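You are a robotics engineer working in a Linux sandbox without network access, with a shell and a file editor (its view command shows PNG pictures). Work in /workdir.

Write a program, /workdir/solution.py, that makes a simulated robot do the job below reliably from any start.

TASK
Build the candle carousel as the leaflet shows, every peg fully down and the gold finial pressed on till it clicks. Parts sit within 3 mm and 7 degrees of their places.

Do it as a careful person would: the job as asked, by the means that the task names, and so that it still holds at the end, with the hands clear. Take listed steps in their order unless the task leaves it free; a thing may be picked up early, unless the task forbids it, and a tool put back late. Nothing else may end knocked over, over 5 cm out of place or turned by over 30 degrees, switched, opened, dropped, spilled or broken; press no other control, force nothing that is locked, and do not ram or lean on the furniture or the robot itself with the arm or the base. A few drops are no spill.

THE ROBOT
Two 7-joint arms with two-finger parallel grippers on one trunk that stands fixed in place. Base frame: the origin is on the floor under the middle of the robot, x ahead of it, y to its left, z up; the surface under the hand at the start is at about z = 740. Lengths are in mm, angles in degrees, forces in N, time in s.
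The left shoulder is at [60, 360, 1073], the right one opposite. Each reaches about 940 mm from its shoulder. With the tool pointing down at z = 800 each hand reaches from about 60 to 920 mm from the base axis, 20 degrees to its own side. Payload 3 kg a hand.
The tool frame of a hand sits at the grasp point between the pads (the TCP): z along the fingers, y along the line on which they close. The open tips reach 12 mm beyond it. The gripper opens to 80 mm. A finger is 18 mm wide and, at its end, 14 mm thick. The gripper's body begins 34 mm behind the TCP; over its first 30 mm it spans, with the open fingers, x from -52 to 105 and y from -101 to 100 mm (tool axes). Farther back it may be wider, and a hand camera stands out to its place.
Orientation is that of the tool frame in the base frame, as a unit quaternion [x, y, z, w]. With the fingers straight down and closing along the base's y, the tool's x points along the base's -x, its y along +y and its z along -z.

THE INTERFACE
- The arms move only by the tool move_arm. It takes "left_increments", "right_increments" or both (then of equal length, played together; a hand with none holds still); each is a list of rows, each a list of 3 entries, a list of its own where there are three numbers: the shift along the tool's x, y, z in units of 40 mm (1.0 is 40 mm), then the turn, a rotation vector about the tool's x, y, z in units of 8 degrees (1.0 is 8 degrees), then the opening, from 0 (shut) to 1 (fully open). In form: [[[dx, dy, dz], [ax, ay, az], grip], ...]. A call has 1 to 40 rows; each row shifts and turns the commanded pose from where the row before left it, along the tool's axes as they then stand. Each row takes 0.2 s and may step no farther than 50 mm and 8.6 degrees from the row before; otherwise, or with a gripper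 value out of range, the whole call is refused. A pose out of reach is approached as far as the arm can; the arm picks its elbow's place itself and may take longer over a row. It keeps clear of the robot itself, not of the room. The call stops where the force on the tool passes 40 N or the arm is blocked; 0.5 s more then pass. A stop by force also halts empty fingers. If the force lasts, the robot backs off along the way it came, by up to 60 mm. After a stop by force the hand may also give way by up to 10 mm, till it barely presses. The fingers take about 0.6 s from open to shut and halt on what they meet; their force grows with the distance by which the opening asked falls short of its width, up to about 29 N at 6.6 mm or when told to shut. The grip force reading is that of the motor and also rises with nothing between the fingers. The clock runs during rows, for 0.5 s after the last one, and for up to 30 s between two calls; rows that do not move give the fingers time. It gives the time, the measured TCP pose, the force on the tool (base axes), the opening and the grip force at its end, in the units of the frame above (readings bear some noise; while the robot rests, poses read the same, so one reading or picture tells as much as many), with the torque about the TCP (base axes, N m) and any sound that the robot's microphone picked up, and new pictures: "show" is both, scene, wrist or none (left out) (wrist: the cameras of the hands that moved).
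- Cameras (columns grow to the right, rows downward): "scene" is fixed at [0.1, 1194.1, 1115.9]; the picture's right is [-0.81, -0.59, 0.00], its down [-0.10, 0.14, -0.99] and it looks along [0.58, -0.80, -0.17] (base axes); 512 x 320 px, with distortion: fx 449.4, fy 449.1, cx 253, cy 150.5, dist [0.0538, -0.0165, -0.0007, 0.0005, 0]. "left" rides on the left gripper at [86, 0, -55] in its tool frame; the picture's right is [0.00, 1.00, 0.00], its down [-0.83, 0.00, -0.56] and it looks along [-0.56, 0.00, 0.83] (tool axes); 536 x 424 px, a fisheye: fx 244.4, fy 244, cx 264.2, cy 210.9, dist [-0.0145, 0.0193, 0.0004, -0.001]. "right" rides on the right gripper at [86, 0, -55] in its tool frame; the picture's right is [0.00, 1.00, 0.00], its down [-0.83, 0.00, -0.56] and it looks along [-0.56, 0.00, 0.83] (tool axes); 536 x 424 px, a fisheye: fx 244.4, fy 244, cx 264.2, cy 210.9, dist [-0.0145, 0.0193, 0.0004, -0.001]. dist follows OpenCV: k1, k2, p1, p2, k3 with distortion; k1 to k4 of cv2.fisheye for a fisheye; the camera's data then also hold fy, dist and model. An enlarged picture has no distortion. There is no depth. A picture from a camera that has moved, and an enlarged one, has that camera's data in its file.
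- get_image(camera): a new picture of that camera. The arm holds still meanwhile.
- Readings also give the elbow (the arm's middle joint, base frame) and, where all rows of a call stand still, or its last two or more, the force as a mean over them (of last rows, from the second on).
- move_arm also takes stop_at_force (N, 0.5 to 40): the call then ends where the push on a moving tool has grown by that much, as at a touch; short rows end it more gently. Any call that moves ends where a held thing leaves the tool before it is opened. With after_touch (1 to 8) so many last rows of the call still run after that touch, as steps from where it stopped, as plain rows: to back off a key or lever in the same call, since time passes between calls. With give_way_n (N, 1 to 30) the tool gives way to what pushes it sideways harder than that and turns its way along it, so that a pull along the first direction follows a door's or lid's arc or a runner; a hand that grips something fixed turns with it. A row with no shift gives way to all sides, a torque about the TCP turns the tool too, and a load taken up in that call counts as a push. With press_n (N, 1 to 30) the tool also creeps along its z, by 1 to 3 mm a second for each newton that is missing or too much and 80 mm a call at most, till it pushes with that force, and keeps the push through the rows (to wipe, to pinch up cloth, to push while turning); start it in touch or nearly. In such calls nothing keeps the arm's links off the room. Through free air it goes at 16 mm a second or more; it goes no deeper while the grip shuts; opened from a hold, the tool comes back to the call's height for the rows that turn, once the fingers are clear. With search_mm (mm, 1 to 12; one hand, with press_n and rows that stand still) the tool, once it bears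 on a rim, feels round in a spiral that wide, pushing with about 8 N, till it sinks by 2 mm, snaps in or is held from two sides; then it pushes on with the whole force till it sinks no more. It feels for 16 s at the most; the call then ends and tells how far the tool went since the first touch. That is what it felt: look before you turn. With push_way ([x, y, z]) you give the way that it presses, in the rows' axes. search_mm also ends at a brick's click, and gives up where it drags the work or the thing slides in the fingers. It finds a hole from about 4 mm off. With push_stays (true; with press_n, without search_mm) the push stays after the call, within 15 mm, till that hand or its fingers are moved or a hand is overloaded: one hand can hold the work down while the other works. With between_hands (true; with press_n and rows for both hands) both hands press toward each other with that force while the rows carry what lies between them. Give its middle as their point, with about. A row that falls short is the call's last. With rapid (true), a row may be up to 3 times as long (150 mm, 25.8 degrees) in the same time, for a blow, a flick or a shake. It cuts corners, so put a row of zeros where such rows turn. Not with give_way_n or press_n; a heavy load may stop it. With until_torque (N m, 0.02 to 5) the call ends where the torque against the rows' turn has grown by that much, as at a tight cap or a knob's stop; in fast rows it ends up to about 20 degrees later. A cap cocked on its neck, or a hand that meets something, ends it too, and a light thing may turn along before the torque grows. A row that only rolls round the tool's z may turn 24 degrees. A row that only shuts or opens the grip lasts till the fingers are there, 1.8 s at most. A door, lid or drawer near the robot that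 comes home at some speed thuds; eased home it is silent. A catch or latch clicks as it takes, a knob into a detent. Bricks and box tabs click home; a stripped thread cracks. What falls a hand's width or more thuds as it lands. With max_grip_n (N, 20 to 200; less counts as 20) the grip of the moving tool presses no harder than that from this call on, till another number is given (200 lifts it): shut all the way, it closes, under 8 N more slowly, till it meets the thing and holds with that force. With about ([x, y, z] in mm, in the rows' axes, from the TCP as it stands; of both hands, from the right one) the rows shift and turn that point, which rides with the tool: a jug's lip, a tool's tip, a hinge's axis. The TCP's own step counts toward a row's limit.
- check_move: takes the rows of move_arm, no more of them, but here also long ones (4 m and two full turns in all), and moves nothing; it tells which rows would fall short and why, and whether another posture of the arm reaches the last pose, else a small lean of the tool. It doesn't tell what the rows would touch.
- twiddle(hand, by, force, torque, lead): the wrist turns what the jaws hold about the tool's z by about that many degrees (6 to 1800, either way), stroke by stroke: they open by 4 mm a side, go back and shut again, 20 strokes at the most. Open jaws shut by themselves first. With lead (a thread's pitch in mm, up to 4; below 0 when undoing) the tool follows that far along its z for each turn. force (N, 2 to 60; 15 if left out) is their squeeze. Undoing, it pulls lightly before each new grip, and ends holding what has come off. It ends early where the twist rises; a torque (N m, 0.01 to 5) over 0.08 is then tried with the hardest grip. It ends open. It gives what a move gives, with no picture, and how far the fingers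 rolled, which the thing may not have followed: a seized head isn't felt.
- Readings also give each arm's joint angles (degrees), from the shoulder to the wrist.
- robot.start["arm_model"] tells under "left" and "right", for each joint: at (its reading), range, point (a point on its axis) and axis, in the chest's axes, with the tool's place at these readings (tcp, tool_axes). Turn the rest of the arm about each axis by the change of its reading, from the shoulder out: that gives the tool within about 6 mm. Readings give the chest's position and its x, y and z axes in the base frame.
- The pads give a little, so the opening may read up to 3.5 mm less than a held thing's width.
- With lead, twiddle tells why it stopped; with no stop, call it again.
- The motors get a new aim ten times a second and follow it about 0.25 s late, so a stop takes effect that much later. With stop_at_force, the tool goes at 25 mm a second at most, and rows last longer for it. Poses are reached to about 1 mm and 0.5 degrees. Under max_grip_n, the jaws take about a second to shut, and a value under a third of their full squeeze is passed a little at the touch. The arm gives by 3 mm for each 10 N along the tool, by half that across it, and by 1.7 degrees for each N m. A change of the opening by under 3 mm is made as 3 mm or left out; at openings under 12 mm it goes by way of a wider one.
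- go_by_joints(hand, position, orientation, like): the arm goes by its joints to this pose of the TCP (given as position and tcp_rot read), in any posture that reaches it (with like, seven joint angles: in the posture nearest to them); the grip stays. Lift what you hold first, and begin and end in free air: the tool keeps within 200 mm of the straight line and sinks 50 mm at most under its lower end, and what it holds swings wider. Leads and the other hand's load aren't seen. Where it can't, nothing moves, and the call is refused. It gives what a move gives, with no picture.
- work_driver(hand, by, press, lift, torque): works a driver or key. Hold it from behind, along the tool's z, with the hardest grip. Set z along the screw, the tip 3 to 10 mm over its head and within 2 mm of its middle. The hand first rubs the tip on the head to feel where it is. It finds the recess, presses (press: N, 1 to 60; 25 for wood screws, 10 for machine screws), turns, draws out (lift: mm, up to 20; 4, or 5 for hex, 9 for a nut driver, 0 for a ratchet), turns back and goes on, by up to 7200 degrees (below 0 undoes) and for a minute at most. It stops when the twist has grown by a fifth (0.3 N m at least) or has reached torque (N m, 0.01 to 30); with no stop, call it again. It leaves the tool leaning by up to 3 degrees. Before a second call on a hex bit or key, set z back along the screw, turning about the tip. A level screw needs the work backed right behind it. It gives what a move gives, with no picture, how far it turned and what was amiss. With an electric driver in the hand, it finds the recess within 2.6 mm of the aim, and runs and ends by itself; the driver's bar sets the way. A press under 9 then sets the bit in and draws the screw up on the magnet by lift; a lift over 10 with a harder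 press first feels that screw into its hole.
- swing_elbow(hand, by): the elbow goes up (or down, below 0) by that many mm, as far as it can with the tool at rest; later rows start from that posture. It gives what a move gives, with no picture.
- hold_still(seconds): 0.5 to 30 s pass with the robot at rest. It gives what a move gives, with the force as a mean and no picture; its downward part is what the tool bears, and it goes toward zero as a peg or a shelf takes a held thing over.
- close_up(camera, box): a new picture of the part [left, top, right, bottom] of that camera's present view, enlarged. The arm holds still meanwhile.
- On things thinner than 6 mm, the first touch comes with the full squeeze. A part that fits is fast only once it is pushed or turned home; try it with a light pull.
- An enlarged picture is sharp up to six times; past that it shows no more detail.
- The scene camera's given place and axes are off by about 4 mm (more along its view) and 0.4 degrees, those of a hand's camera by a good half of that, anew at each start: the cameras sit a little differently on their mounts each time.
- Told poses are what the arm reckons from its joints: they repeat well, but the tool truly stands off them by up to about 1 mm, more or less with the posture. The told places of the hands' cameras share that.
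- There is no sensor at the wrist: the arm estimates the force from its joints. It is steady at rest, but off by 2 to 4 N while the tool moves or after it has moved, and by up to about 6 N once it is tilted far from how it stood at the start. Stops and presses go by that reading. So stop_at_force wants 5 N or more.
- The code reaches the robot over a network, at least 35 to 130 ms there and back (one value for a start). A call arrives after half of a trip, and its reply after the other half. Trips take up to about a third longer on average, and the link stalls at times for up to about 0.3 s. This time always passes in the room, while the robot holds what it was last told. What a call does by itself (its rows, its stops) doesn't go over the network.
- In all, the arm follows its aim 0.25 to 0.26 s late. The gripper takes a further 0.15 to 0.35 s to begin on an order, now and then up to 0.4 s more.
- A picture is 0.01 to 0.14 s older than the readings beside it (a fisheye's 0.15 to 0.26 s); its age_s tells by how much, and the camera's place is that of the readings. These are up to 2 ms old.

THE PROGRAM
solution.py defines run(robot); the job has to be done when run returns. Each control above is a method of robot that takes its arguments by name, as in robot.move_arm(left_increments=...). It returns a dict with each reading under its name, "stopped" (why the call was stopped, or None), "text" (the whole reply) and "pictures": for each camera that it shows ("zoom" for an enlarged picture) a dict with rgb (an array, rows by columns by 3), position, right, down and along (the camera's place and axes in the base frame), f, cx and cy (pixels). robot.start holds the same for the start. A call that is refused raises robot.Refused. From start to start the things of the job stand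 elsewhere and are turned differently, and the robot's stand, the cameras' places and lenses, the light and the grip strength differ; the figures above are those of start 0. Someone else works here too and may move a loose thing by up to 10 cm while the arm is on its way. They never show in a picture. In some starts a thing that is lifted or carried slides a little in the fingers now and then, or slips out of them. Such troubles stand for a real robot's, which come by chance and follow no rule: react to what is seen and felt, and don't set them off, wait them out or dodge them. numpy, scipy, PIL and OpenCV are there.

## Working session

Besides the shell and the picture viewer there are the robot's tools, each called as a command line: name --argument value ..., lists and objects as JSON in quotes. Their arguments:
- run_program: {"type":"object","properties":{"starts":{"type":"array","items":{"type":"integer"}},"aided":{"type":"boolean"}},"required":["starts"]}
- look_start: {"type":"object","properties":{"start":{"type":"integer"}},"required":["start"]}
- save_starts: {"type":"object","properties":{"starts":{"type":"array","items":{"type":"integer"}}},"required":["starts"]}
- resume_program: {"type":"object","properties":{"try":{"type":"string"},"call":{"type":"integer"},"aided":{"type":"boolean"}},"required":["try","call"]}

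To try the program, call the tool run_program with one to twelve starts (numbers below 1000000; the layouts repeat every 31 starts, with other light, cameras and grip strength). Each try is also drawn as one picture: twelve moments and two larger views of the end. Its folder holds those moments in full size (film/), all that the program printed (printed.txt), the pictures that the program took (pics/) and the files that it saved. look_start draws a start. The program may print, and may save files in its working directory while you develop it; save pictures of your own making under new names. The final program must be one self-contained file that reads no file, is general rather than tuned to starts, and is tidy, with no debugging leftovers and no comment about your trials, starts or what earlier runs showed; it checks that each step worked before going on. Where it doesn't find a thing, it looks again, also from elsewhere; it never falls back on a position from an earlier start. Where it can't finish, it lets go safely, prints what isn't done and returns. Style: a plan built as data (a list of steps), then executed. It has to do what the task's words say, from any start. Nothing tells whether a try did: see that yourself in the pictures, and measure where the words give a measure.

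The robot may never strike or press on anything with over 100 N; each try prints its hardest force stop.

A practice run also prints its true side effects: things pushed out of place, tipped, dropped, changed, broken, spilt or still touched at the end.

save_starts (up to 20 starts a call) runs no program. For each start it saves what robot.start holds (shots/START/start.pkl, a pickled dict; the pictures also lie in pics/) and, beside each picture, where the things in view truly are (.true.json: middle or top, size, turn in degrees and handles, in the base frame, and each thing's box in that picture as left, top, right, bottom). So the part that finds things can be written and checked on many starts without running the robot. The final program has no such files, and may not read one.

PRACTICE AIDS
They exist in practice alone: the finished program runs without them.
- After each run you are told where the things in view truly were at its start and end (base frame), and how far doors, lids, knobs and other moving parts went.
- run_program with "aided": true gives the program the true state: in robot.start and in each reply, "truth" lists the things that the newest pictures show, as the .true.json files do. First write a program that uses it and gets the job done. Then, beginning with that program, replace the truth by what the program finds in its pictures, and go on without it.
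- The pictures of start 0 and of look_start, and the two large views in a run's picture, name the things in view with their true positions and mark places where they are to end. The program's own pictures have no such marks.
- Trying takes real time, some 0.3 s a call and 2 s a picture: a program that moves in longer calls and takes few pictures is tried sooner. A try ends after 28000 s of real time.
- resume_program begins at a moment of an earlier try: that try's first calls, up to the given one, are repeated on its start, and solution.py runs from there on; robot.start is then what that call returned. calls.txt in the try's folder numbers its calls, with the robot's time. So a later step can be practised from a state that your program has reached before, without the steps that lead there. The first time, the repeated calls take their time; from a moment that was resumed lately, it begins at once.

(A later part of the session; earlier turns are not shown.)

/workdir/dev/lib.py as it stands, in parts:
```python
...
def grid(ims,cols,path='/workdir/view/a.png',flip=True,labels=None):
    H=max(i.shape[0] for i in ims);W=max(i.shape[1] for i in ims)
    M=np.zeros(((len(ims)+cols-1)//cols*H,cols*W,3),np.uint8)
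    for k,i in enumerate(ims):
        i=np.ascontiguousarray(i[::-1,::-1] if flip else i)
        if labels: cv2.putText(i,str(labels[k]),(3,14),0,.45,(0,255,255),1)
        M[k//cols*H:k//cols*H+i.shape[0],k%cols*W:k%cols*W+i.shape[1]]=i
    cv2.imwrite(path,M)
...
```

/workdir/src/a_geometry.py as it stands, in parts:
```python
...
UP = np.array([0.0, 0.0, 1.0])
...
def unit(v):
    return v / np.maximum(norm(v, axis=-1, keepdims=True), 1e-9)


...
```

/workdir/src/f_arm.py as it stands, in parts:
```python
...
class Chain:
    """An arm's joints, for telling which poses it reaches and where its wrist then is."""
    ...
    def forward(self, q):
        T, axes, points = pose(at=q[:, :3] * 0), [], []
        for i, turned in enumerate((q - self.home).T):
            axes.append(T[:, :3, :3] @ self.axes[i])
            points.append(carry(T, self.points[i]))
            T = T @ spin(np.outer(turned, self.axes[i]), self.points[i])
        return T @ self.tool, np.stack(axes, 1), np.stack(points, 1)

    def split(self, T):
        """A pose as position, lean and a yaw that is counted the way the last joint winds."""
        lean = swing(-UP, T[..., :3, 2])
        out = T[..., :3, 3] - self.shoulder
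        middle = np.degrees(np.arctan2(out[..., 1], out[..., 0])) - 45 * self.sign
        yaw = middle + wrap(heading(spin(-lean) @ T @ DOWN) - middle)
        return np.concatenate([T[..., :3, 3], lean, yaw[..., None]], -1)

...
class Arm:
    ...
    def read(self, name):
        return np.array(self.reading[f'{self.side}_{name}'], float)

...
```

View /workdir/view/b.png

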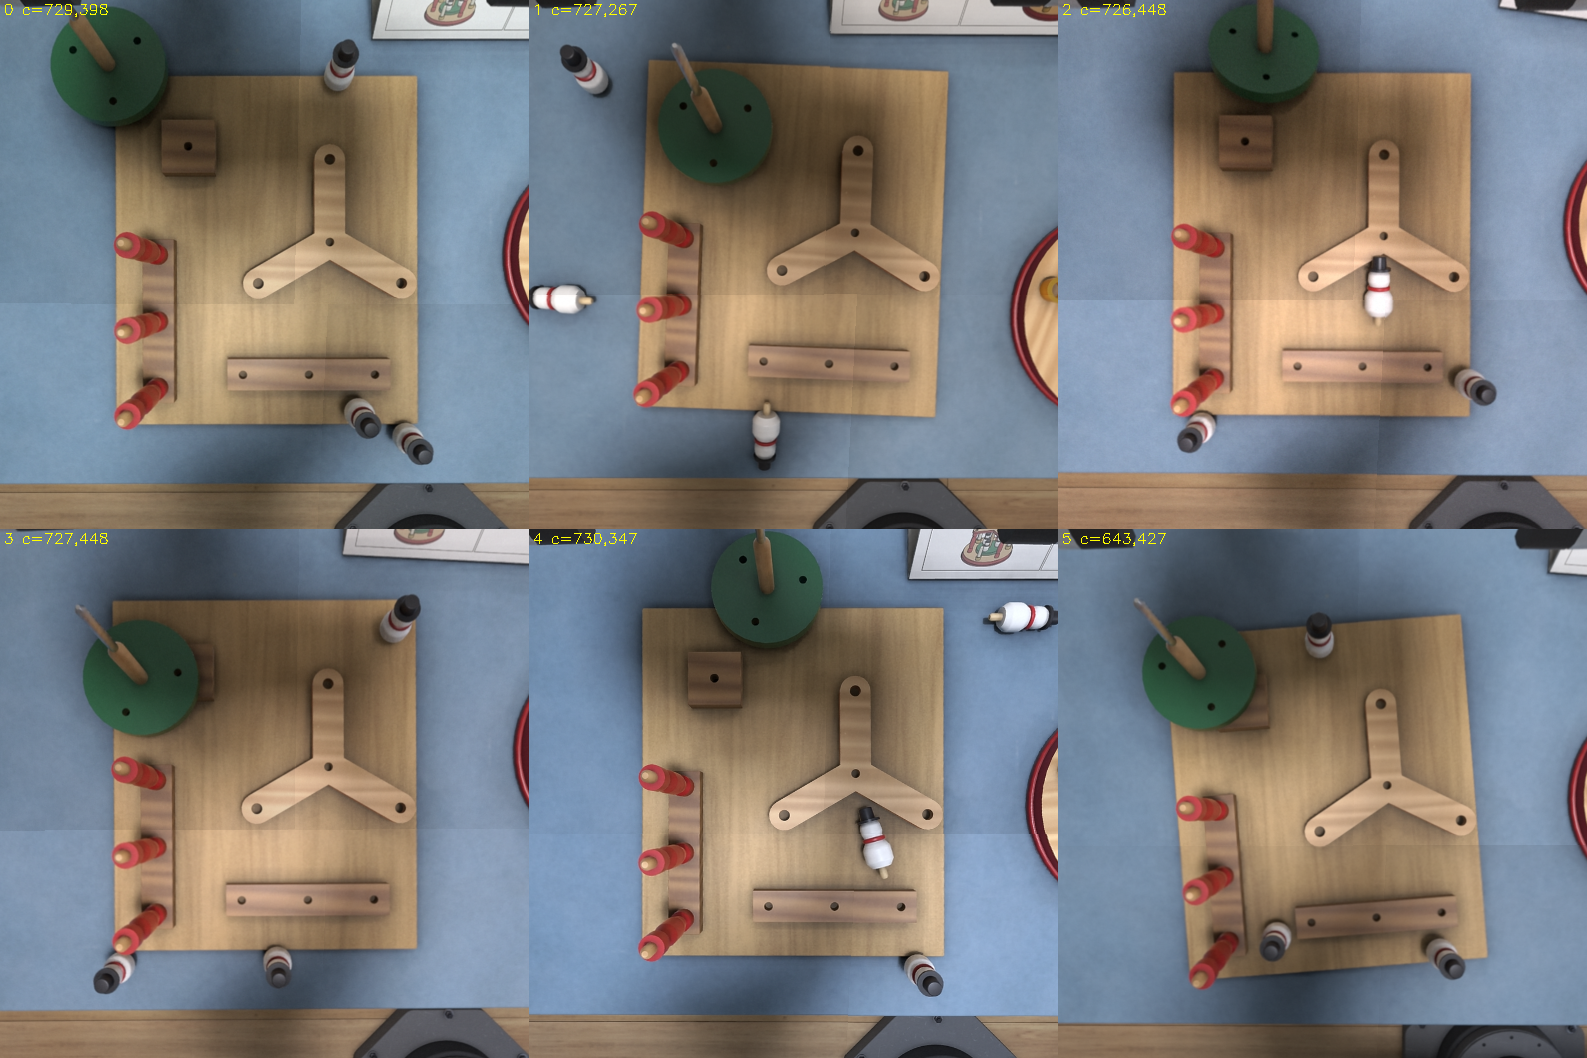

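View /workdir/view/a.png

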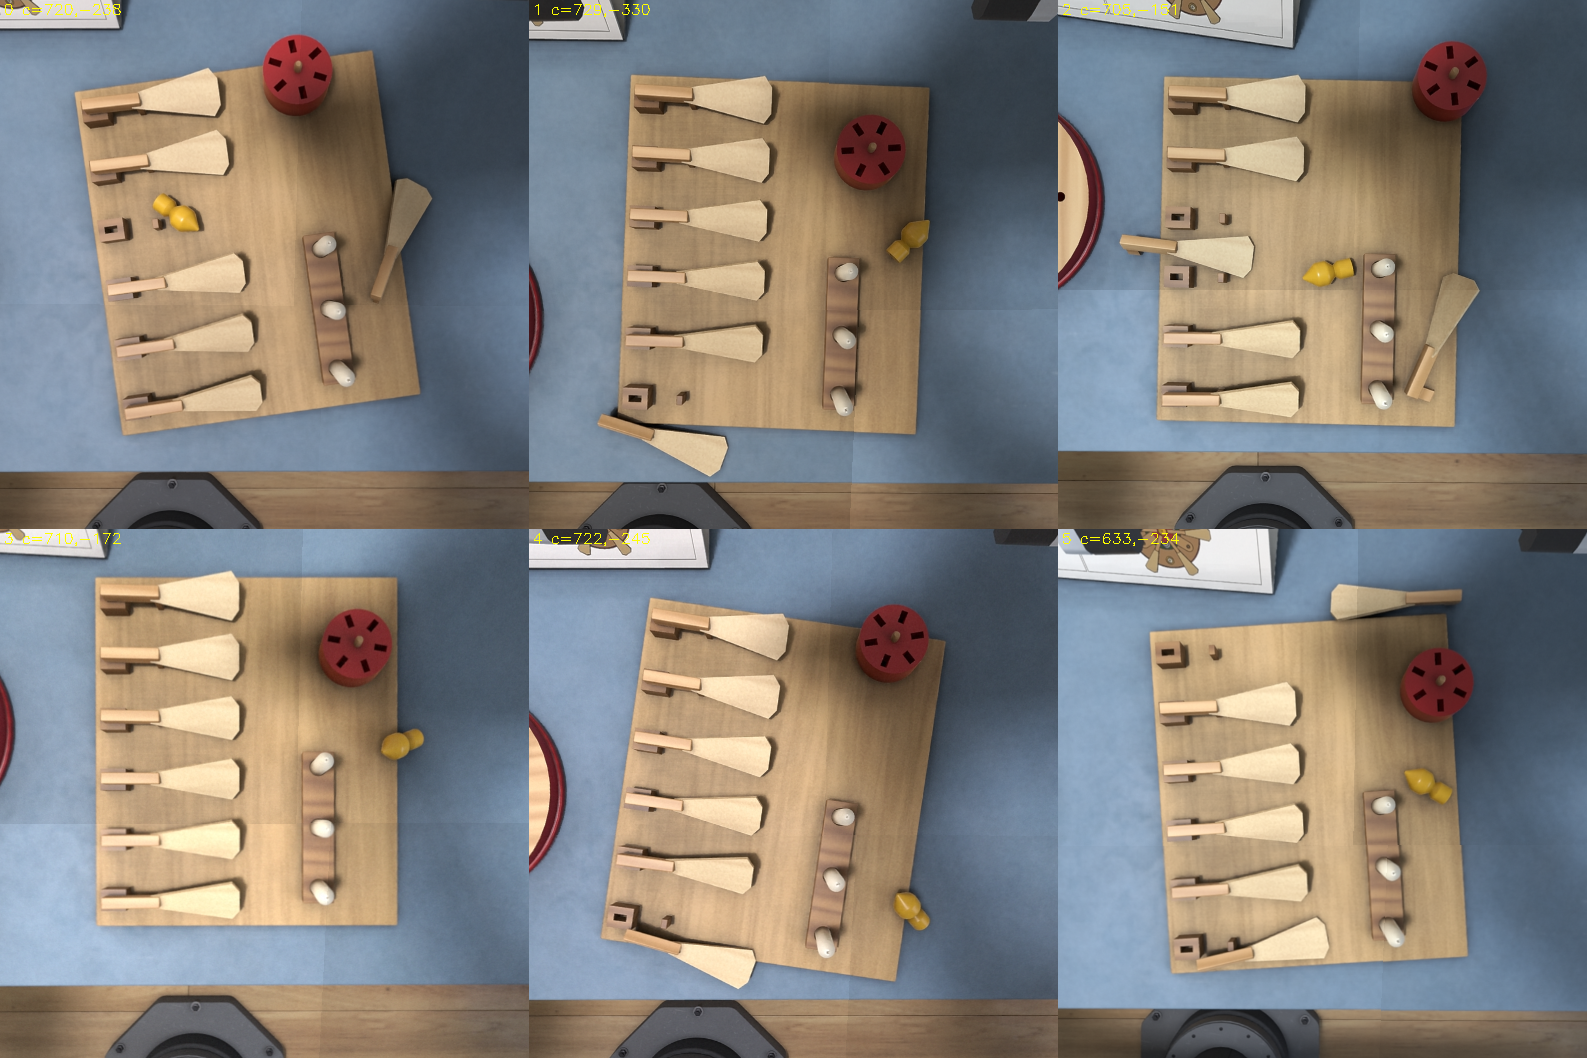

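```bash
cd /workdir; cat dev/lay.txt | grep -v pillar | grep -v canopy | cut -c1-230; cat dev/base.py | sed -n 1,70p | grep -n "zoom_at" -A12 | head -30; python3 - <<'E'
import pickle,numpy as np
d=pickle.load(open('/workdir/runs/007_start1/survey.pkl','rb'))
for k,p in d.items(): print(k,p['rgb'].shape,p['f'],p['position'],p['along'])
E
```

```text
== start 0 [528.2, 239.8, 1013.3] [525.9, -153.1, 1023.4] [1.0000e-01 1.1941e+03 1.1159e+03]
   hub [55, 55, 33] (878,-264,764 y133 t0)
   plinth [190, 190, 33] (740,99,756 y-93 t0)
   snowman [23, 23, 60] (610,325,778 y141 t0) (587,283,770 y3 t0) (886,341,778 y-94 t0)
   turntable [89, 89, 140] (892,527,818 y158 t0)
   vane [110, 33, 28] (609,-180,763 y-82 t3) (658,-173,763 y-82 t3) (708,-166,763 y-82 t3) (742,-350,751 y-23 t23) (807,-152,763 y-82 t3) (857,-145,763 y-82 t3)
== start 1 [490.6, 223.5, 1007.7] [365.2, -648.7, 1011.6] [-239.4 1946.1 1723.6]
   hub [55, 55, 33] (824,-396,764 y34 t0)
   plinth [190, 190, 33] (683,-17,756 y162 t0)
   snowman [23, 23, 60] (885,437,770 y137 t0) (583,293,753 y-87 t101) (700,471,751 y170 t94)
   turntable [89, 89, 140] (839,332,819 y-92 t0)
   vane [110, 33, 28] (580,-220,746 y-110 t33) (668,-252,763 y-92 t3) (718,-254,763 y-92 t3) (768,-256,763 y-92 t3) (818,-258,763 y-92 t3) (868,-259,763 y-92 t3)
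== start 2 [518.3, 295.0, 986.4] [535.5, -178.6, 1085.0] [ 580.5 1067.1 1083.3]
   hub [55, 55, 33] (859,-253,764 y-114 t0)
   plinth [190, 190, 33] (761,140,756 y-179 t0)
   snowman [23, 23, 60] (588,552,770 y-170 t0) (704,402,762 y-100 t76) (628,327,778 y151 t0)
   turntable [89, 89, 140] (920,492,807 y-88 t18)
   vane [110, 33, 28] (594,-74,763 y-91 t3) (644,-75,763 y-91 t3) (644,-249,758 y-22 t80) (717,-33,750 y-97 t25) (794,-77,763 y-91 t3) (844,-78,763 y-91 t3)
== start 3 [513.5, 346.9, 1025.9] [562.5, -137.7, 1028.0] [ 160.7 -607.4 1079. ]
   hub [55, 55, 33] (828,-250,764 y20 t0)
   plinth [190, 190, 33] (764,139,756 y-85 t0)
   snowman [23, 23, 60] (589,441,770 y3 t0) (585,572,770 y-47 t0) (863,344,778 y-64 t0)
   turntable [89, 89, 140] (821,549,818 y-113 t0)
   vane [110, 33, 28] (620,-99,763 y-90 t3) (670,-99,763 y-90 t3) (720,-99,763 y-90 t3) (770,-99,763 y-90 t3) (820,-99,763 y-90 t3) (870,-99,763 y-90 t3)
== start 4 [646.4, 243.5, 1040.3] [495.6, -169.5, 1083.2] [ 345.4 -782.9 1163.6]
   hub [55, 55, 33] (847,-327,764 y158 t0)
   plinth [190, 190, 33] (724,52,756 y-81 t0)
   snowman [23, 23, 60] (588,245,770 y23 t0) (884,154,751 y0 t94) (693,282,759 y90 t94)
   turntable [89, 89, 140] (903,371,810 y-109 t0)
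   vane [110, 33, 28] (586,-156,754 y-110 t27) (661,-156,763 y-98 t4) (711,-163,763 y-98 t3) (760,-171,763 y-98 t3) (810,-178,763 y-98 t3) (859,-185,763 y-98 t3)
== start 5 [569.2, 385.8, 990.9] [624.7, -207.8, 1034.2] [   76.4 -1019.1  1418.7]
   hub [55, 55, 33] (723,-328,764 y3 t0)
   plinth [190, 190, 33] (641,118,756 y53 t0)
   snowman [23, 23, 60] (525,467,778 y-151 t0) (512,331,778 y80 t0) (768,432,778 y176 t0)
   turntable [89, 89, 140] (741,530,818 y171 t0)
   vane [110, 33, 28] (497,-183,754 y-79 t29) (554,-165,763 y-86 t4) (604,-161,763 y-86 t4) (654,-158,763 y-86 t3) (704,-155,763 y-86 t3) (801,-295,748 y89 t16)
== start 6 [450.3, 271.9, 1036.3] [652.1, -135.1, 1055.7] [ 266.1 -873.3 1322.1]
   hub [55, 55, 33] (740,-333,764 y-67 t0)
   plinth [190, 190, 33] (690,68,756 y-82 t0)
   snowman [23, 23, 60] (496,261,778 y-163 t0) (692,457,778 y-165 t0) (487,444,770 y-46 t0)
   turntable [89, 89, 140] (794,419,818 y3 t0)
   vane [110, 33, 28] (521,-402,750 y-110 t31) (482,-205,749 y164 t36) (568,-124,753 y88 t72) (643,-185,763 y-84 t3) (692,-180,763 y-84 t3) (742,-174,763 y-84 t3)
== start 7 [663.1, 203.4, 1040.5] [542.0, -385.4, 1012.6] [ 318.6 1174.8 1228.7]
   hub [55, 55, 33] (867,-443,764 y-157 t0)
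   plinth [190, 190, 33] (686,-77,756 y-41 t0)
   snowman [23, 23, 60] (707,377,778 y144 t0) (602,106,770 y154 t0) (678,164,778 y173 t0)
   turntable [89, 89, 140] (847,379,818 y-169 t0)
   vane [110, 33, 28] (603,-315,763 y-88 t3) (653,-313,763 y-88 t3) (703,-311,763 y-88 t3) (656,-500,754 y-165 t80) (803,-306,763 y-88 t3) (853,-304,763 y-88 t3)
== start 8 [553.8, 339.6, 1030.8] [530.3, -119.1, 1004.2] [ 181.1  958.2 1307.6]
   hub [55, 55, 33] (818,-232,764 y-27 t0)
   plinth [190, 190, 33] (662,110,756 y-14 t0)
   snowman [23, 23, 60] (595,448,778 y-18 t0) (536,267,770 y61 t0) (535,334,770 y175 t0)
   turntable [89, 89, 140] (806,558,807 y-63 t18)
   vane [110, 33, 28] (553,-132,763 y-84 t3) (603,-127,763 y-84 t3) (652,-121,763 y-84 t3) (702,-116,763 y-84 t3) (752,-111,763 y-84 t3) (802,-105,763 y-84 t3)
== start 9 [472.1, 302.1, 1081.1] [582.0, -136.4, 1091.5] [-104.4 1141.5 1307. ]
   hub [55, 55, 33] (785,-277,764 y-175 t0)
   plinth [190, 190, 33] (599,68,756 y-140 t0)
   snowman [23, 23, 60] (764,275,778 y151 t0) (542,393,778 y-121 t0) (488,462,770 y-102 t0)
   turntable [89, 89, 140] (730,415,819 y-90 t0)
   vane [110, 33, 28] (497,-217,756 y-76 t29) (569,-157,763 y-94 t3) (657,-191,754 y-86 t29) (726,-371,750 y-53 t31) (719,-167,763 y-94 t3) (769,-171,763 y-94 t3)
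== start 10 [589.0, 186.3, 982.5] [491.6, -215.9, 984.3] [ 168.8 1207.5 1436.9]
   hub [55, 55, 33] (767,-391,764 y116 t0)
   plinth [190, 190, 33] (632,19,756 y138 t0)
   snowman [23, 23, 60] (773,275,778 y24 t0) (562,269,778 y109 t0) (791,227,778 y93 t0)
   turntable [89, 89, 140] (757,457,807 y-178 t18)
   vane [110, 33, 28] (507,-261,763 y-81 t3) (556,-254,763 y-81 t3) (522,-453,750 y166 t80) (618,-190,750 y90 t31) (705,-232,763 y-81 t3) (754,-224,763 y-81 t3)
== start 11 [555.0, 219.5, 986.3] [635.8, -237.6, 982.1] [ 353.5  852.4 1095.5]
   hub [55, 55, 33] (837,-417,764 y-74 t0)
   plinth [190, 190, 33] (778,-1,756 y161 t0)
   snowman [23, 23, 60] (730,334,759 y-38 t94) (843,242,778 y-124 t0) (703,400,778 y-179 t0)
   turntable [89, 89, 140] (890,364,810 y-19 t0)
   vane [110, 33, 28] (582,-277,754 y92 t80) (656,-254,763 y-94 t3) (706,-258,763 y-94 t3) (607,-448,749 y-19 t11) (805,-266,763 y-94 t3) (855,-270,763 y-94 t3)
== start 12 [536.4, 359.7, 1008.6] [592.8, -126.7, 1076.0] [ 204.3 -727.4 1315.4]
   hub [55, 55, 33] (746,-314,764 y-89 t0)
   plinth [190, 190, 33] (662,81,756 y-172 t0)
   snowman [23, 23, 60] (556,535,770 y69 t0) (604,536,770 y-98 t0) (491,374,778 y123 t0)
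   turntable [89, 89, 140] (743,528,810 y66 t0)
   vane [110, 33, 28] (516,-154,763 y-84 t3) (566,-149,763 y-84 t3) (616,-144,763 y-84 t3) (517,-346,750 y138 t80) (715,-134,763 y-84 t3) (765,-129,763 y-84 t3)
== start 13 [586.3, 168.0, 1088.5] [625.1, -305.2, 1024.0] [ 219.4 -900.1 1231.7]
   hub [55, 55, 33] (800,-501,763 y-42 t14)
   plinth [190, 190, 33] (730,-70,756 y32 t0)
   snowman [23, 23, 60] (665,296,778 y-174 t0) (682,140,778 y-167 t0) (587,123,770 y118 t0)
   turntable [89, 89, 140] (865,348,818 y-143 t0)
   vane [110, 33, 28] (613,-304,763 y-89 t3) (679,-504,750 y-143 t31) (713,-303,763 y-89 t3) (763,-302,763 y-89 t3) (813,-301,763 y-89 t3) (897,-344,750 y56 t31)
== start 14 [456.7, 276.0, 1083.5] [582.8, -193.5, 1008.6] [ 216.9  899.2 1253.3]
   hub [55, 55, 33] (806,-317,763 y114 t14)
   plinth [190, 190, 33] (660,92,756 y122 t0)
   snowman [23, 23, 60] (557,273,778 y-177 t0) (520,540,770 y-163 t0) (790,287,778 y-91 t0)
   turntable [89, 89, 140] (730,465,819 y-90 t0)
   vane [110, 33, 28] (492,-136,750 y-83 t24) (567,-170,763 y-88 t3) (617,-168,763 y-88 t3) (687,-336,750 y-96 t32) (717,-166,763 y-88 t3) (767,-164,763 y-88 t3)
== start 15 [619.5, 249.3, 1039.5] [553.8, -176.8, 1001.8] [ 298.7 -822.8 1141. ]
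   hub [55, 55, 33] (775,-359,764 y119 t0)
   plinth [190, 190, 33] (683,49,756 y-172 t0)
   snowman [23, 23, 60] (538,488,770 y35 t0) (853,288,751 y-81 t94) (621,377,778 y-86 t0)
   turntable [89, 89, 140] (723,435,818 y-62 t0)
   vane [110, 33, 28] (473,-173,749 y-92 t12) (557,-224,763 y-92 t3) (607,-226,763 y-92 t3) (657,-228,763 y-92 t3) (707,-230,763 y-92 t3) (757,-232,763 y-92 t3)
== start 16 [474.3, 436.6, 1034.4] [483.6, -41.9, 985.1] [  66.4 1290.  1309.6]
   hub [55, 55, 33] (620,-209,764 y131 t0)
   plinth [190, 190, 33] (606,160,756 y7 t0)
   snowman [23, 23, 60] (562,587,770 y66 t0) (527,321,778 y-167 t0) (725,436,778 y151 t0)
   turntable [89, 89, 140] (706,546,818 y87 t0)
   vane [110, 33, 28] (449,-50,763 y-95 t3) (499,-54,763 y-95 t3) (548,-58,763 y-95 t3) (598,-62,763 y-95 t3) (648,-66,763 y-95 t3) (698,-70,763 y-95 t3)
== start 17 [662.4, 134.4, 1031.6] [440.9, -298.8, 1091.4] [ 197.9 -878.9 1122.8]
   hub [55, 55, 33] (608,-439,764 y168 t0)
   plinth [190, 190, 33] (669,-27,756 y135 t0)
   snowman [23, 23, 60] (797,250,778 y-63 t0) (538,438,770 y-159 t0) (608,105,751 y-109 t94)
   turntable [89, 89, 140] (796,394,818 y40 t0)
   vane [110, 33, 28] (570,-249,763 y-90 t3) (620,-249,763 y-90 t3) (794,-439,752 y-15 t17) (720,-249,763 y-90 t3) (770,-249,763 y-90 t3) (820,-249,763 y-90 t3)
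== start 18 [520.5, 160.4, 1091.6] [571.7, -300.1, 1022.5] [ 303.2 -926.7 1086. ]
   hub [55, 55, 33] (869,-330,764 y113 t0)
   plinth [190, 190, 33] (689,0,756 y7 t0)
   snowman [23, 23, 60] (559,302,751 y-73 t94) (668,237,778 y-28 t0) (608,177,778 y34 t0)
   turntable [89, 89, 140] (873,443,807 y94 t18)
   vane [110, 33, 28] (588,-228,750 y130 t31) (667,-235,763 y-87 t3) (717,-232,763 y-87 t3) (766,-230,763 y-87 t3) (816,-227,763 y-87 t3) (861,-442,750 y-178 t80)
== start 19 [482.2, 269.3, 993.4] [618.6, -236.5, 1037.3] [  26.7 -992.6 1219.2]
   hub [55, 55, 33] (840,-266,764 y90 t0)
   plinth [190, 190, 33] (781,73,756 y99 t0)
   snowman [23, 23, 60] (597,256,778 y-47 t0) (647,411,764 y0 t69) (587,347,770 y-29 t0)
   turntable [89, 89, 140] (835,450,818 y47 t0)
   vane [110, 33, 28] (603,-140,763 y-95 t3) (653,-145,763 y-95 t3) (703,-149,763 y-95 t3) (752,-154,763 y-95 t3) (802,-159,763 y-95 t3) (852,-163,763 y-95 t3)
== start 20 [504.0, 323.9, 1036.1] [678.3, -171.5, 1020.1] [  61.9  968.6 1273.8]
   hub [55, 55, 33] (782,-303,762 y125 t14)
   plinth [190, 190, 33] (649,136,756 y41 t0)
   snowman [23, 23, 60] (515,641,751 y-4 t94) (636,588,770 y-92 t0) (607,499,778 y-130 t0)
   turntable [89, 89, 140] (729,513,819 y-90 t0)
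   vane [110, 33, 28] (492,-116,750 y-49 t25) (557,-104,763 y-89 t3) (607,-103,763 y-89 t3) (657,-103,763 y-89 t3) (707,-102,763 y-89 t3) (757,-102,763 y-89 t3)
== start 21 [627.0, 183.0, 1054.6] [352.9, -660.7, 1028.3] [ 173.3  785.1 1376.4]
   hub [55, 55, 33] (906,-361,764 y165 t0)
   plinth [190, 190, 33] (782,-10,756 y-51 t0)
   snowman [23, 23, 60] (826,381,759 y-178 t94) (651,225,778 y59 t0) (847,368,778 y35 t0)
   turntable [89, 89, 140] (940,413,810 y-157 t0)
   vane [110, 33, 28] (636,-291,753 y-126 t75) (720,-249,762 y-90 t4) (681,-441,750 y-147 t31) (771,-452,750 y-86 t31) (870,-249,763 y-90 t4) (920,-249,763 y-90 t3)
== start 22 [594.5, 368.5, 1061.2] [551.0, -120.3, 1007.0] [  57.4  840.8 1261.8]
   hub [55, 55, 33] (838,-323,764 y-41 t0)
   plinth [190, 190, 33] (729,84,756 y-71 t0)
   snowman [23, 23, 60] (876,396,778 y-68 t0) (600,366,778 y-40 t0) (614,470,778 y32 t0)
   turntable [89, 89, 140] (886,540,818 y105 t0)
   vane [110, 33, 28] (602,-168,750 y-30 t25) (645,-333,752 y-13 t17) (716,-140,763 y-91 t3) (766,-141,763 y-91 t3) (816,-142,763 y-91 t3) (866,-144,763 y-91 t3)
== start 23 [615.9, 216.0, 1068.0] [337.2, -676.4, 1002.2] [ 219.3  852.9 1128.2]
   hub [55, 55, 33] (884,-393,763 y12 t15)
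   plinth [190, 190, 33] (729,-34,756 y20 t0)
   snowman [23, 23, 60] (585,273,778 y-179 t0) (680,407,778 y128 t0) (585,234,778 y96 t0)
   turntable [89, 89, 140] (804,375,818 y103 t0)
   vane [110, 33, 28] (555,-255,751 y65 t125) (656,-247,763 y-92 t3) (683,-445,750 y-38 t31) (756,-250,763 y-92 t3) (806,-251,763 y-92 t3) (856,-253,763 y-92 t3)
== start 24 [439.8, 290.5, 1020.7] [567.5, -112.5, 1080.7] [ 152.2 -681.8 1105.2]
   hub [55, 55, 33] (661,-288,764 y120 t0)
   plinth [190, 190, 33] (744,139,756 y139 t0)
   snowman [23, 23, 60] (587,482,778 y-39 t0) (660,399,778 y175 t0) (665,588,770 y3 t0)
   turntable [89, 89, 140] (862,553,818 y-6 t0)
   vane [110, 33, 28] (792,-296,750 y-55 t31) (665,-106,763 y-90 t3) (715,-106,763 y-90 t3) (765,-107,763 y-90 t3) (815,-107,763 y-90 t3) (865,-107,763 y-90 t3)
== start 25 [532.0, 329.8, 1050.2] [526.1, -94.5, 1031.5] [   65.2 -1017.9  1236.9]
   hub [55, 55, 33] (788,-293,764 y-48 t0)
   plinth [190, 190, 33] (652,85,756 y-136 t0)
   snowman [23, 23, 60] (549,385,778 y-28 t0) (601,358,778 y-155 t0) (640,439,778 y0 t0)
   turntable [89, 89, 140] (854,429,810 y126 t0)
   vane [110, 33, 28] (542,-179,763 y-92 t3) (592,-181,763 y-92 t3) (642,-182,763 y-92 t3) (692,-183,763 y-92 t3) (742,-185,763 y-92 t3) (792,-186,763 y-92 t3)
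== start 26 [589.0, 281.5, 1039.8] [654.7, -237.7, 993.3] [ 239.8  961.  1236.3]
   hub [55, 55, 33] (852,-388,763 y63 t15)
   plinth [190, 190, 33] (633,26,756 y-48 t0)
   snowman [23, 23, 60] (835,254,778 y44 t0) (618,213,778 y-78 t0) (557,296,778 y177 t0)
   turntable [89, 89, 140] (840,473,810 y-67 t0)
   vane [110, 33, 28] (570,-199,763 y-90 t3) (704,-371,758 y-17 t80) (670,-199,763 y-90 t3) (720,-199,763 y-90 t3) (770,-199,763 y-90 t3) (820,-199,763 y-90 t3)
== start 27 [473.9, 220.1, 1087.7] [587.6, -268.8, 1056.1] [  194.  -1155.5  1358.1]
   hub [55, 55, 33] (726,-375,764 y-81 t0)
   plinth [190, 190, 33] (690,51,756 y171 t0)
   snowman [23, 23, 60] (488,488,770 y-104 t0) (593,347,765 y-92 t59) (508,246,778 y149 t0)
   turntable [89, 89, 140] (738,469,818 y-95 t0)
   vane [110, 33, 28] (532,-132,750 y-85 t31) (588,-393,750 y23 t28) (606,-235,758 y-77 t80) (661,-200,763 y-90 t3) (711,-200,763 y-90 t3) (761,-200,763 y-90 t3)
== start 28 [567.2, 227.0, 1073.5] [560.6, -246.6, 983.9] [  80.  -690.5 1065.9]
   hub [55, 55, 33] (938,-357,764 y1 t0)
   plinth [190, 190, 33] (749,18,756 y164 t0)
   snowman [23, 23, 60] (646,229,778 y-80 t0) (720,276,778 y-116 t0) (657,378,778 y-106 t0)
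   turntable [89, 89, 140] (942,450,818 y77 t0)
   vane [110, 33, 28] (670,-199,763 y-90 t3) (720,-199,763 y-90 t3) (770,-199,763 y-90 t3) (820,-199,763 y-90 t3) (870,-199,763 y-90 t3) (920,-199,763 y-90 t3)
== start 29 [308.3, 698.7, 1018.9] [527.5, -98.5, 1016.7] [  -9.1 -620.  1226.7]
   hub [55, 55, 33] (867,-303,762 y75 t12)
   plinth [190, 190, 33] (725,158,756 y163 t0)
   snowman [23, 23, 60] (566,496,751 y-89 t94) (602,430,778 y-173 t0) (564,383,751 y78 t94)
   turntable [89, 89, 140] (832,577,818 y7 t0)
   vane [110, 33, 28] (620,-99,763 y-90 t3) (670,-99,763 y-90 t3) (720,-99,763 y-90 t3) (770,-99,763 y-90 t3) (820,-99,763 y-90 t3) (870,-99,763 y-90 t3)
== start 30 [515.6, 227.7, 996.0] [547.9, -320.5, 1051.3] [  65.6 -770.7 1136.2]
   hub [55, 55, 33] (797,-392,764 y-80 t0)
   plinth [190, 190, 33] (657,-4,756 y-33 t0)
   snowman [23, 23, 60] (553,314,778 y-9 t0) (589,438,770 y-39 t0) (554,199,778 y70 t0)
   turntable [89, 89, 140] (773,351,819 y-88 t0)
   vane [110, 33, 28] (571,-240,763 y-102 t3) (620,-250,763 y-102 t3) (669,-260,763 y-102 t3) (718,-270,763 y-102 t3) (767,-280,763 y-102 t3) (816,-290,763 y-102 t3)
48:def zoom_at(robot, cam, pic, P, size):
49-    u, v = project(pic, P)[0]
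50-    d = np.linalg.norm(np.array(P) - pic['position'])
51-    h = size / d * pic['f'] / 2
52-    H, W = pic['rgb'].shape[:2]
53-    box = [int(max(0, u - h)), int(max(0, v - h)), int(min(W, u + h)), int(min(H, v + h))]
54-    return robot.close_up(camera=cam, box=box)['pictures']['zoom']
55-
56-def zoom_pts(robot, cam, pic, pts):
57-    uv = project(pic, pts); H, W = pic['rgb'].shape[:2]
58-    lo, hi = uv.min(0), uv.max(0)
59-    box = [int(max(0, lo[0])), int(max(0, lo[1])), int(min(W, hi[0] + 1)), int(min(H, hi[1] + 1))]
60-    return robot.close_up(camera=cam, box=box)['pictures']['zoom']Traceback (most recent call last):
  File "<stdin>", line 3, in <module>
TypeError: list indices must be integers or slices, not str
```

```bash
cd /workdir; cat > dev/t_ik.py <<'E'
exec(open('dev/lib.py').read())
S=pickle.load(open('shots/3/start.pkl','rb'))
m,out=pickle.load(open('runs/010_start3/ik.pkl','rb'))
for s in m:
    print(s); 
    for k,v in m[s].items(): print('  ',k,np.round(np.array(v),2).tolist())
c=Chain(S,'left')
for A0,q0,T,told,q,el,txt,st in out:
    F,ax,pt=c.forward(q[None])
    S0=pt[0,0];W=pt[0,5];E=pt[0,3]
    u=unit(W-S0); e=E-S0; e-=u*(e@u); up=unit(UP-u*u[2]); sw=np.degrees(np.arctan2(e@np.cross(up,u),e@up))
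    print(np.round(norm(F[0,:3,3]-told[:3,3]),1),np.round(E-el),'swivel',round(sw),'dist',round(norm(W-S0)),q, np.round(c.split(told)))
d=pickle.load(open('/workdir/runs/007_start1/survey.pkl','rb'))
print(type(d),[type(x) for x in d] if isinstance(d,list) else [(k,v['rgb'].shape,v['f']) for k,v in d.items() if isinstance(v,dict)][:6])
E
python3 dev/t_ik.py
```

```text
left
   at [1.15, -12.83, 0.52, 139.99, 0.1, 52.92, 1.69]
   range [[-164.0, 164.0], [-99.0, 99.0], [-164.0, 164.0], [6.0, 174.0], [-164.0, 164.0], [-33.0, 179.0], [-209.0, 119.0]]
   point [[60.0, 360.0, 0.0], [60.0, 360.0, 0.0], [-10.1, 361.4, 308.1], [70.3, 359.0, 326.4], [426.0, 349.1, 160.2], [426.0, 349.1, 160.2], [513.8, 346.7, 53.0]]
   axis [[0.0, 0.0, -1.0], [0.02, 1.0, 0.0], [0.22, -0.0, -0.98], [0.03, 1.0, 0.0], [-0.8, 0.02, 0.6], [0.03, 1.0, 0.0], [0.0, -0.0, 1.0]]Traceback (most recent call last):
    return bound(*args, **kwds)
numpy._core._exceptions._UFuncOutputCastingError: Cannot cast ufunc 'multiply' output from dtype('float64') to dtype('bool') with casting rule 'same_kind'

During handling of the above exception, another exception occurred:

Traceback (most recent call last):
  File "/workdir/dev/t_ik.py", line 6, in <module>
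    for k,v in m[s].items(): print('  ',k,np.round(np.array(v),2).tolist())
                                          ~~~~~~~~^^^^^^^^^^^^^^^
numpy._core._exceptions._UFuncOutputCastingError: Cannot cast ufunc 'multiply' output from dtype('float64') to dtype('bool') with casting rule 'same_kind'
```

```bash
cd /workdir; sed -i 's/np.round(np.array(v),2).tolist()/str(v)[:150]/' dev/t_ik.py; python3 dev/t_ik.py | cut -c1-190 | grep -v -e point -e axis
```

```text
left
   at [1.15, -12.83, 0.52, 139.99, 0.1, 52.92, 1.69]
   range [[-164.0, 164.0], [-99.0, 99.0], [-164.0, 164.0], [6.0, 174.0], [-164.0, 164.0], [-33.0, 179.0], [-209.0, 119.0]]
   slides [False, False, False, False, False, False, False]
   tcp [513.6, 346.8, -47.0]
   tool_axes [[-1.0, -0.0016, 0.0016], [-0.0016, 1.0, 0.0007], [-0.0016, 0.0007, -1.0]]
right
   at [19.24, 2.84, 4.66, 121.7, -0.21, 55.42, 24.05]
   range [[-164.0, 164.0], [-99.0, 99.0], [-164.0, 164.0], [6.0, 174.0], [-164.0, 164.0], [-33.0, 179.0], [-209.0, 119.0]]
   slides [False, False, False, False, False, False, False]
   tcp [562.3, -137.7, -45.1]
   tool_axes [[-1.0, 0.0006, -0.0003], [0.0006, 1.0, 0.0012], [0.0003, 0.0012, -1.0]]
0.6 [-0.  0.  0.] swivel 4 dist 606 [  -3.4   28.7    8.4   92.2   63.    66.8 -182.9] [ 748.  171. 1053.  -60.   -4.    0. -155.]
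0.2 [-0.  0. -1.] swivel -61 dist 524 [106.2  61.6 -82.2 113.7 -26.3  24.9  -1.3] [ 652.   16. 1063.   35.  -67.    0.  -73.]
0.4 [-0. -0.  0.] swivel -2 dist 444 [ 63.8   2.3 -67.3 131.2  74.3  64.7  -5.2] [ 593.  249. 1044.  -58.  -14.    0.   44.]
0.2 [-0. -0. -0.] swivel -14 dist 521 [  46.9   15.   -61.2  114.5   26.8   76.3 -163.1] [ 583.  413. 1018.  -17.   11.    0. -137.]
1.0 [0. 0. 0.] swivel -62 dist 586 [ 67.3  58.8 -86.3  98.   59.2  82.6  70.8] [ 694.  297. 1018.    0.   -0.    0.   98.]
0.5 [ 0.  0. -0.] swivel -66 dist 718 [ 42.4  69.7 -70.6  32.3  40.8 138.6 100.1] [ 636.  152. 1044.   24.   38.   -0.  100.]
0.6 [ 0. -0.  0.] swivel -62 dist 370 [ 90.   63.  -81.1 145.7 151.9  50.5  -3.5] [601. 360. 923.  -7. -59.   0.  91.]
0.9 [-0. -0. -0.] swivel -81 dist 531 [ 72.7  81.2 -88.1 112.1  64.5  66.  -29.7] [670. 395. 936.  25.  -5.   0.   5.]
0.7 [-0.  0. -0.] swivel -82 dist 537 [ 90.6  82.5 -86.9 110.5  96.9  23.8 -58.4] [ 739.  169. 1058.   14.  -60.    0.  -30.]
0.3 [ 0. -0. -0.] swivel -51 dist 434 [ 41.4  56.1 -67.3 133.2 143.2  93.3 -57.9] [647. 503. 890. -34. -66.   0.  46.]
0.6 [ 0. -0. -1.] swivel -65 dist 503 [ 77.3  64.1 -86.5 118.5  76.7  63.4  28.4] [666. 331. 955.   1. -14.   0.  69.]
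1.0 [-0.  1.  1.] swivel -82 dist 583 [ 54.5  85.2 -82.4  98.7  33.4  41.6   0.7] [751. 536. 965.  59.  -9.   0.  16.]
1.0 [-0.  0.  0.] swivel -55 dist 678 [ 53.1  57.3 -70.3  66.1  48.2 121.2  36.2] [ 639.  171. 1034.    0.   34.   -0.   44.]
0.4 [-0.  0. -0.] swivel -64 dist 530 [ 97.2  64.6 -82.6 112.4  35.8  25.4 -44.2] [ 700.  100. 1056.   25.  -48.    0.  -57.]
0.1 [ 0.  0. -0.] swivel -93 dist 526 [ 91.5  92.4 -91.4 113.3  32.3  35.1 106.8] [ 711.  227. 1059.   59.  -46.    0.   96.]
0.6 [-0.  0.  1.] swivel -39 dist 612 [ 28.   50.5 -54.   90.6  23.8  89.6  19.9] [608. 522. 899.   1.  34.  -0.  52.]
0.4 [-0. -0. -1.] swivel -16 dist 591 [ 16.2  33.7 -30.3  96.6  54.9 103.5 -31.4] [620. 295. 970. -52.  27.   0.  -3.]
1.0 [-0. -0.  0.] swivel -11 dist 483 [  24.4   18.8  -34.5  123.    39.9   47.4 -110.9] [620. 414. 912. -17.  -4.   0. -73.]
0.8 [-0.  0. -0.] swivel -9 dist 542 [  11.7   25.4  -20.8  109.4  135.5   36.4 -185.1] [781. 426. 997. -20. -69.   0. -61.]
1.1 [-0.  0. -0.] swivel -26 dist 681 [-11.7  58.6 -30.4  64.3  43.7 102.5 -86.8] [654. 606. 863. -37.  18.   0. -43.]
0.5 [-0.  1. -0.] swivel -11 dist 541 [  11.7   25.9  -25.6  109.6   36.3   52.3 -159.2] [ 676.  449.  917.  -17.   -4.    0. -124.]
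0.6 [-0.  0.  0.] swivel -9 dist 529 [  27.8   19.9  -28.   112.6   47.9   32.5 -103.9] [733. 330. 997. -16. -24.   0. -70.]
0.6 [-0.  1.  0.] swivel -49 dist 418 [ 79.9  54.8 -65.3 136.4  32.9 -32.3 -57.4] [ 677.  284. 1004.   27.  -70.    0.  -71.]
0.4 [-0.  0.  0.] swivel -26 dist 648 [  39.7   39.7  -42.5   78.3   20.6  104.5 -121.1] [ 639.  258. 1010.    4.   33.   -0. -117.]
1.0 [0. 1. 0.] swivel -85 dist 549 [ 70.8  85.5 -86.8 107.8  32.6  37.   57.3] [ 744.  416. 1020.   61.  -23.    0.   64.]
0.9 [-0.  0.  0.] swivel 96 dist 409 [ -97.5   98.5   79.3  138.2 -163.7   32.1   54.9] [626. 359. 966. -17. -72.   0. -22.]
0.8 [-0.  0.  0.] swivel 43 dist 697 [-29.3  65.   48.8  55.6 -59.5 131.9  59.2] [640. 518. 935.  23.  53.  -0.  53.]
0.5 [-0.  1. -0.] swivel 4 dist 698 [  4.2  48.2   5.9  54.6  -3.2 107.5 118.9] [710. 274. 996.   3.  30.  -0. 110.]
0.6 [-1.  0.  1.] swivel 5 dist 719 [  7.3  61.9   6.1  29.4  -7.9 124.3  64. ] [ 708.  268. 1004.    9.   35.   -0.   55.]
0.3 [ 0. -0. -0.] swivel -2 dist 719 [ 12.   63.9  -1.   27.8  -6.9 127.7  76.7] [695. 258. 995.  14.  37.  -0.  68.]
<class 'dict'> [(('left', 0, 'raw'), (424, 536, 3), 244.4), (('left', 0, -1, -1), (536, 536, 3), 524.8), (('left', 0, -1, 1), (536, 536, 3), 525.6), (('left', 0, 1, -1), (536, 536, 3), 786.9
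```

```bash
cd /workdir; cat > /tmp/v.py <<'E'
exec(open('dev/lib.py').read())
d=pickle.load(open('/workdir/runs/007_start1/survey.pkl','rb'))
for k in [('left',1,'raw'),('left',1,-1,-1),('left',1,1,1)]: print({a:b for a,b in d[k].items() if a!='rgb'})
d=pickle.load(open('/workdir/runs/009_start3/parts.pkl','rb'))
ims=[d['pads',g][0]['rgb'][...,::-1] for g in (1,.4,.1)]
print([i.shape for i in ims])
grid([(255*(i/255)**.6).astype(np.uint8) for i in ims],3)
E
python3 /tmp/v.py
```

```text
{'position': array([ 707.5,  267. , 1120. ]), 'right': array([ 0.,  1., -0.]), 'down': array([ 0.95, -0.  ,  0.31]), 'along': array([ 0.31, -0.  , -0.95]), 'f': 244.4, 'cx': 264.2, 'cy': 210.9, 'fy': 244.0, 'dist': array([-0.01,  0.02,  0.  , -0.  ]), 'model': 'fisheye', 'age_s': 0.18}
{'position': array([ 707.5,  267. , 1120.1]), 'right': array([ 0.,  1., -0.]), 'down': array([ 0.95, -0.  ,  0.31]), 'along': array([ 0.31, -0.  , -0.95]), 'f': 468.7, 'cx': 459.2, 'cy': 593.7, 'age_s': 0.193}
{'position': array([ 707.6,  267.1, 1120.4]), 'right': array([ 0.,  1., -0.]), 'down': array([ 0.95, -0.  ,  0.31]), 'along': array([ 0.31, -0.  , -0.95]), 'f': 691.3, 'cx': 50.7, 'cy': 242.2, 'age_s': 0.199}
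[(536, 536, 3), (536, 536, 3), (536, 536, 3)]
```

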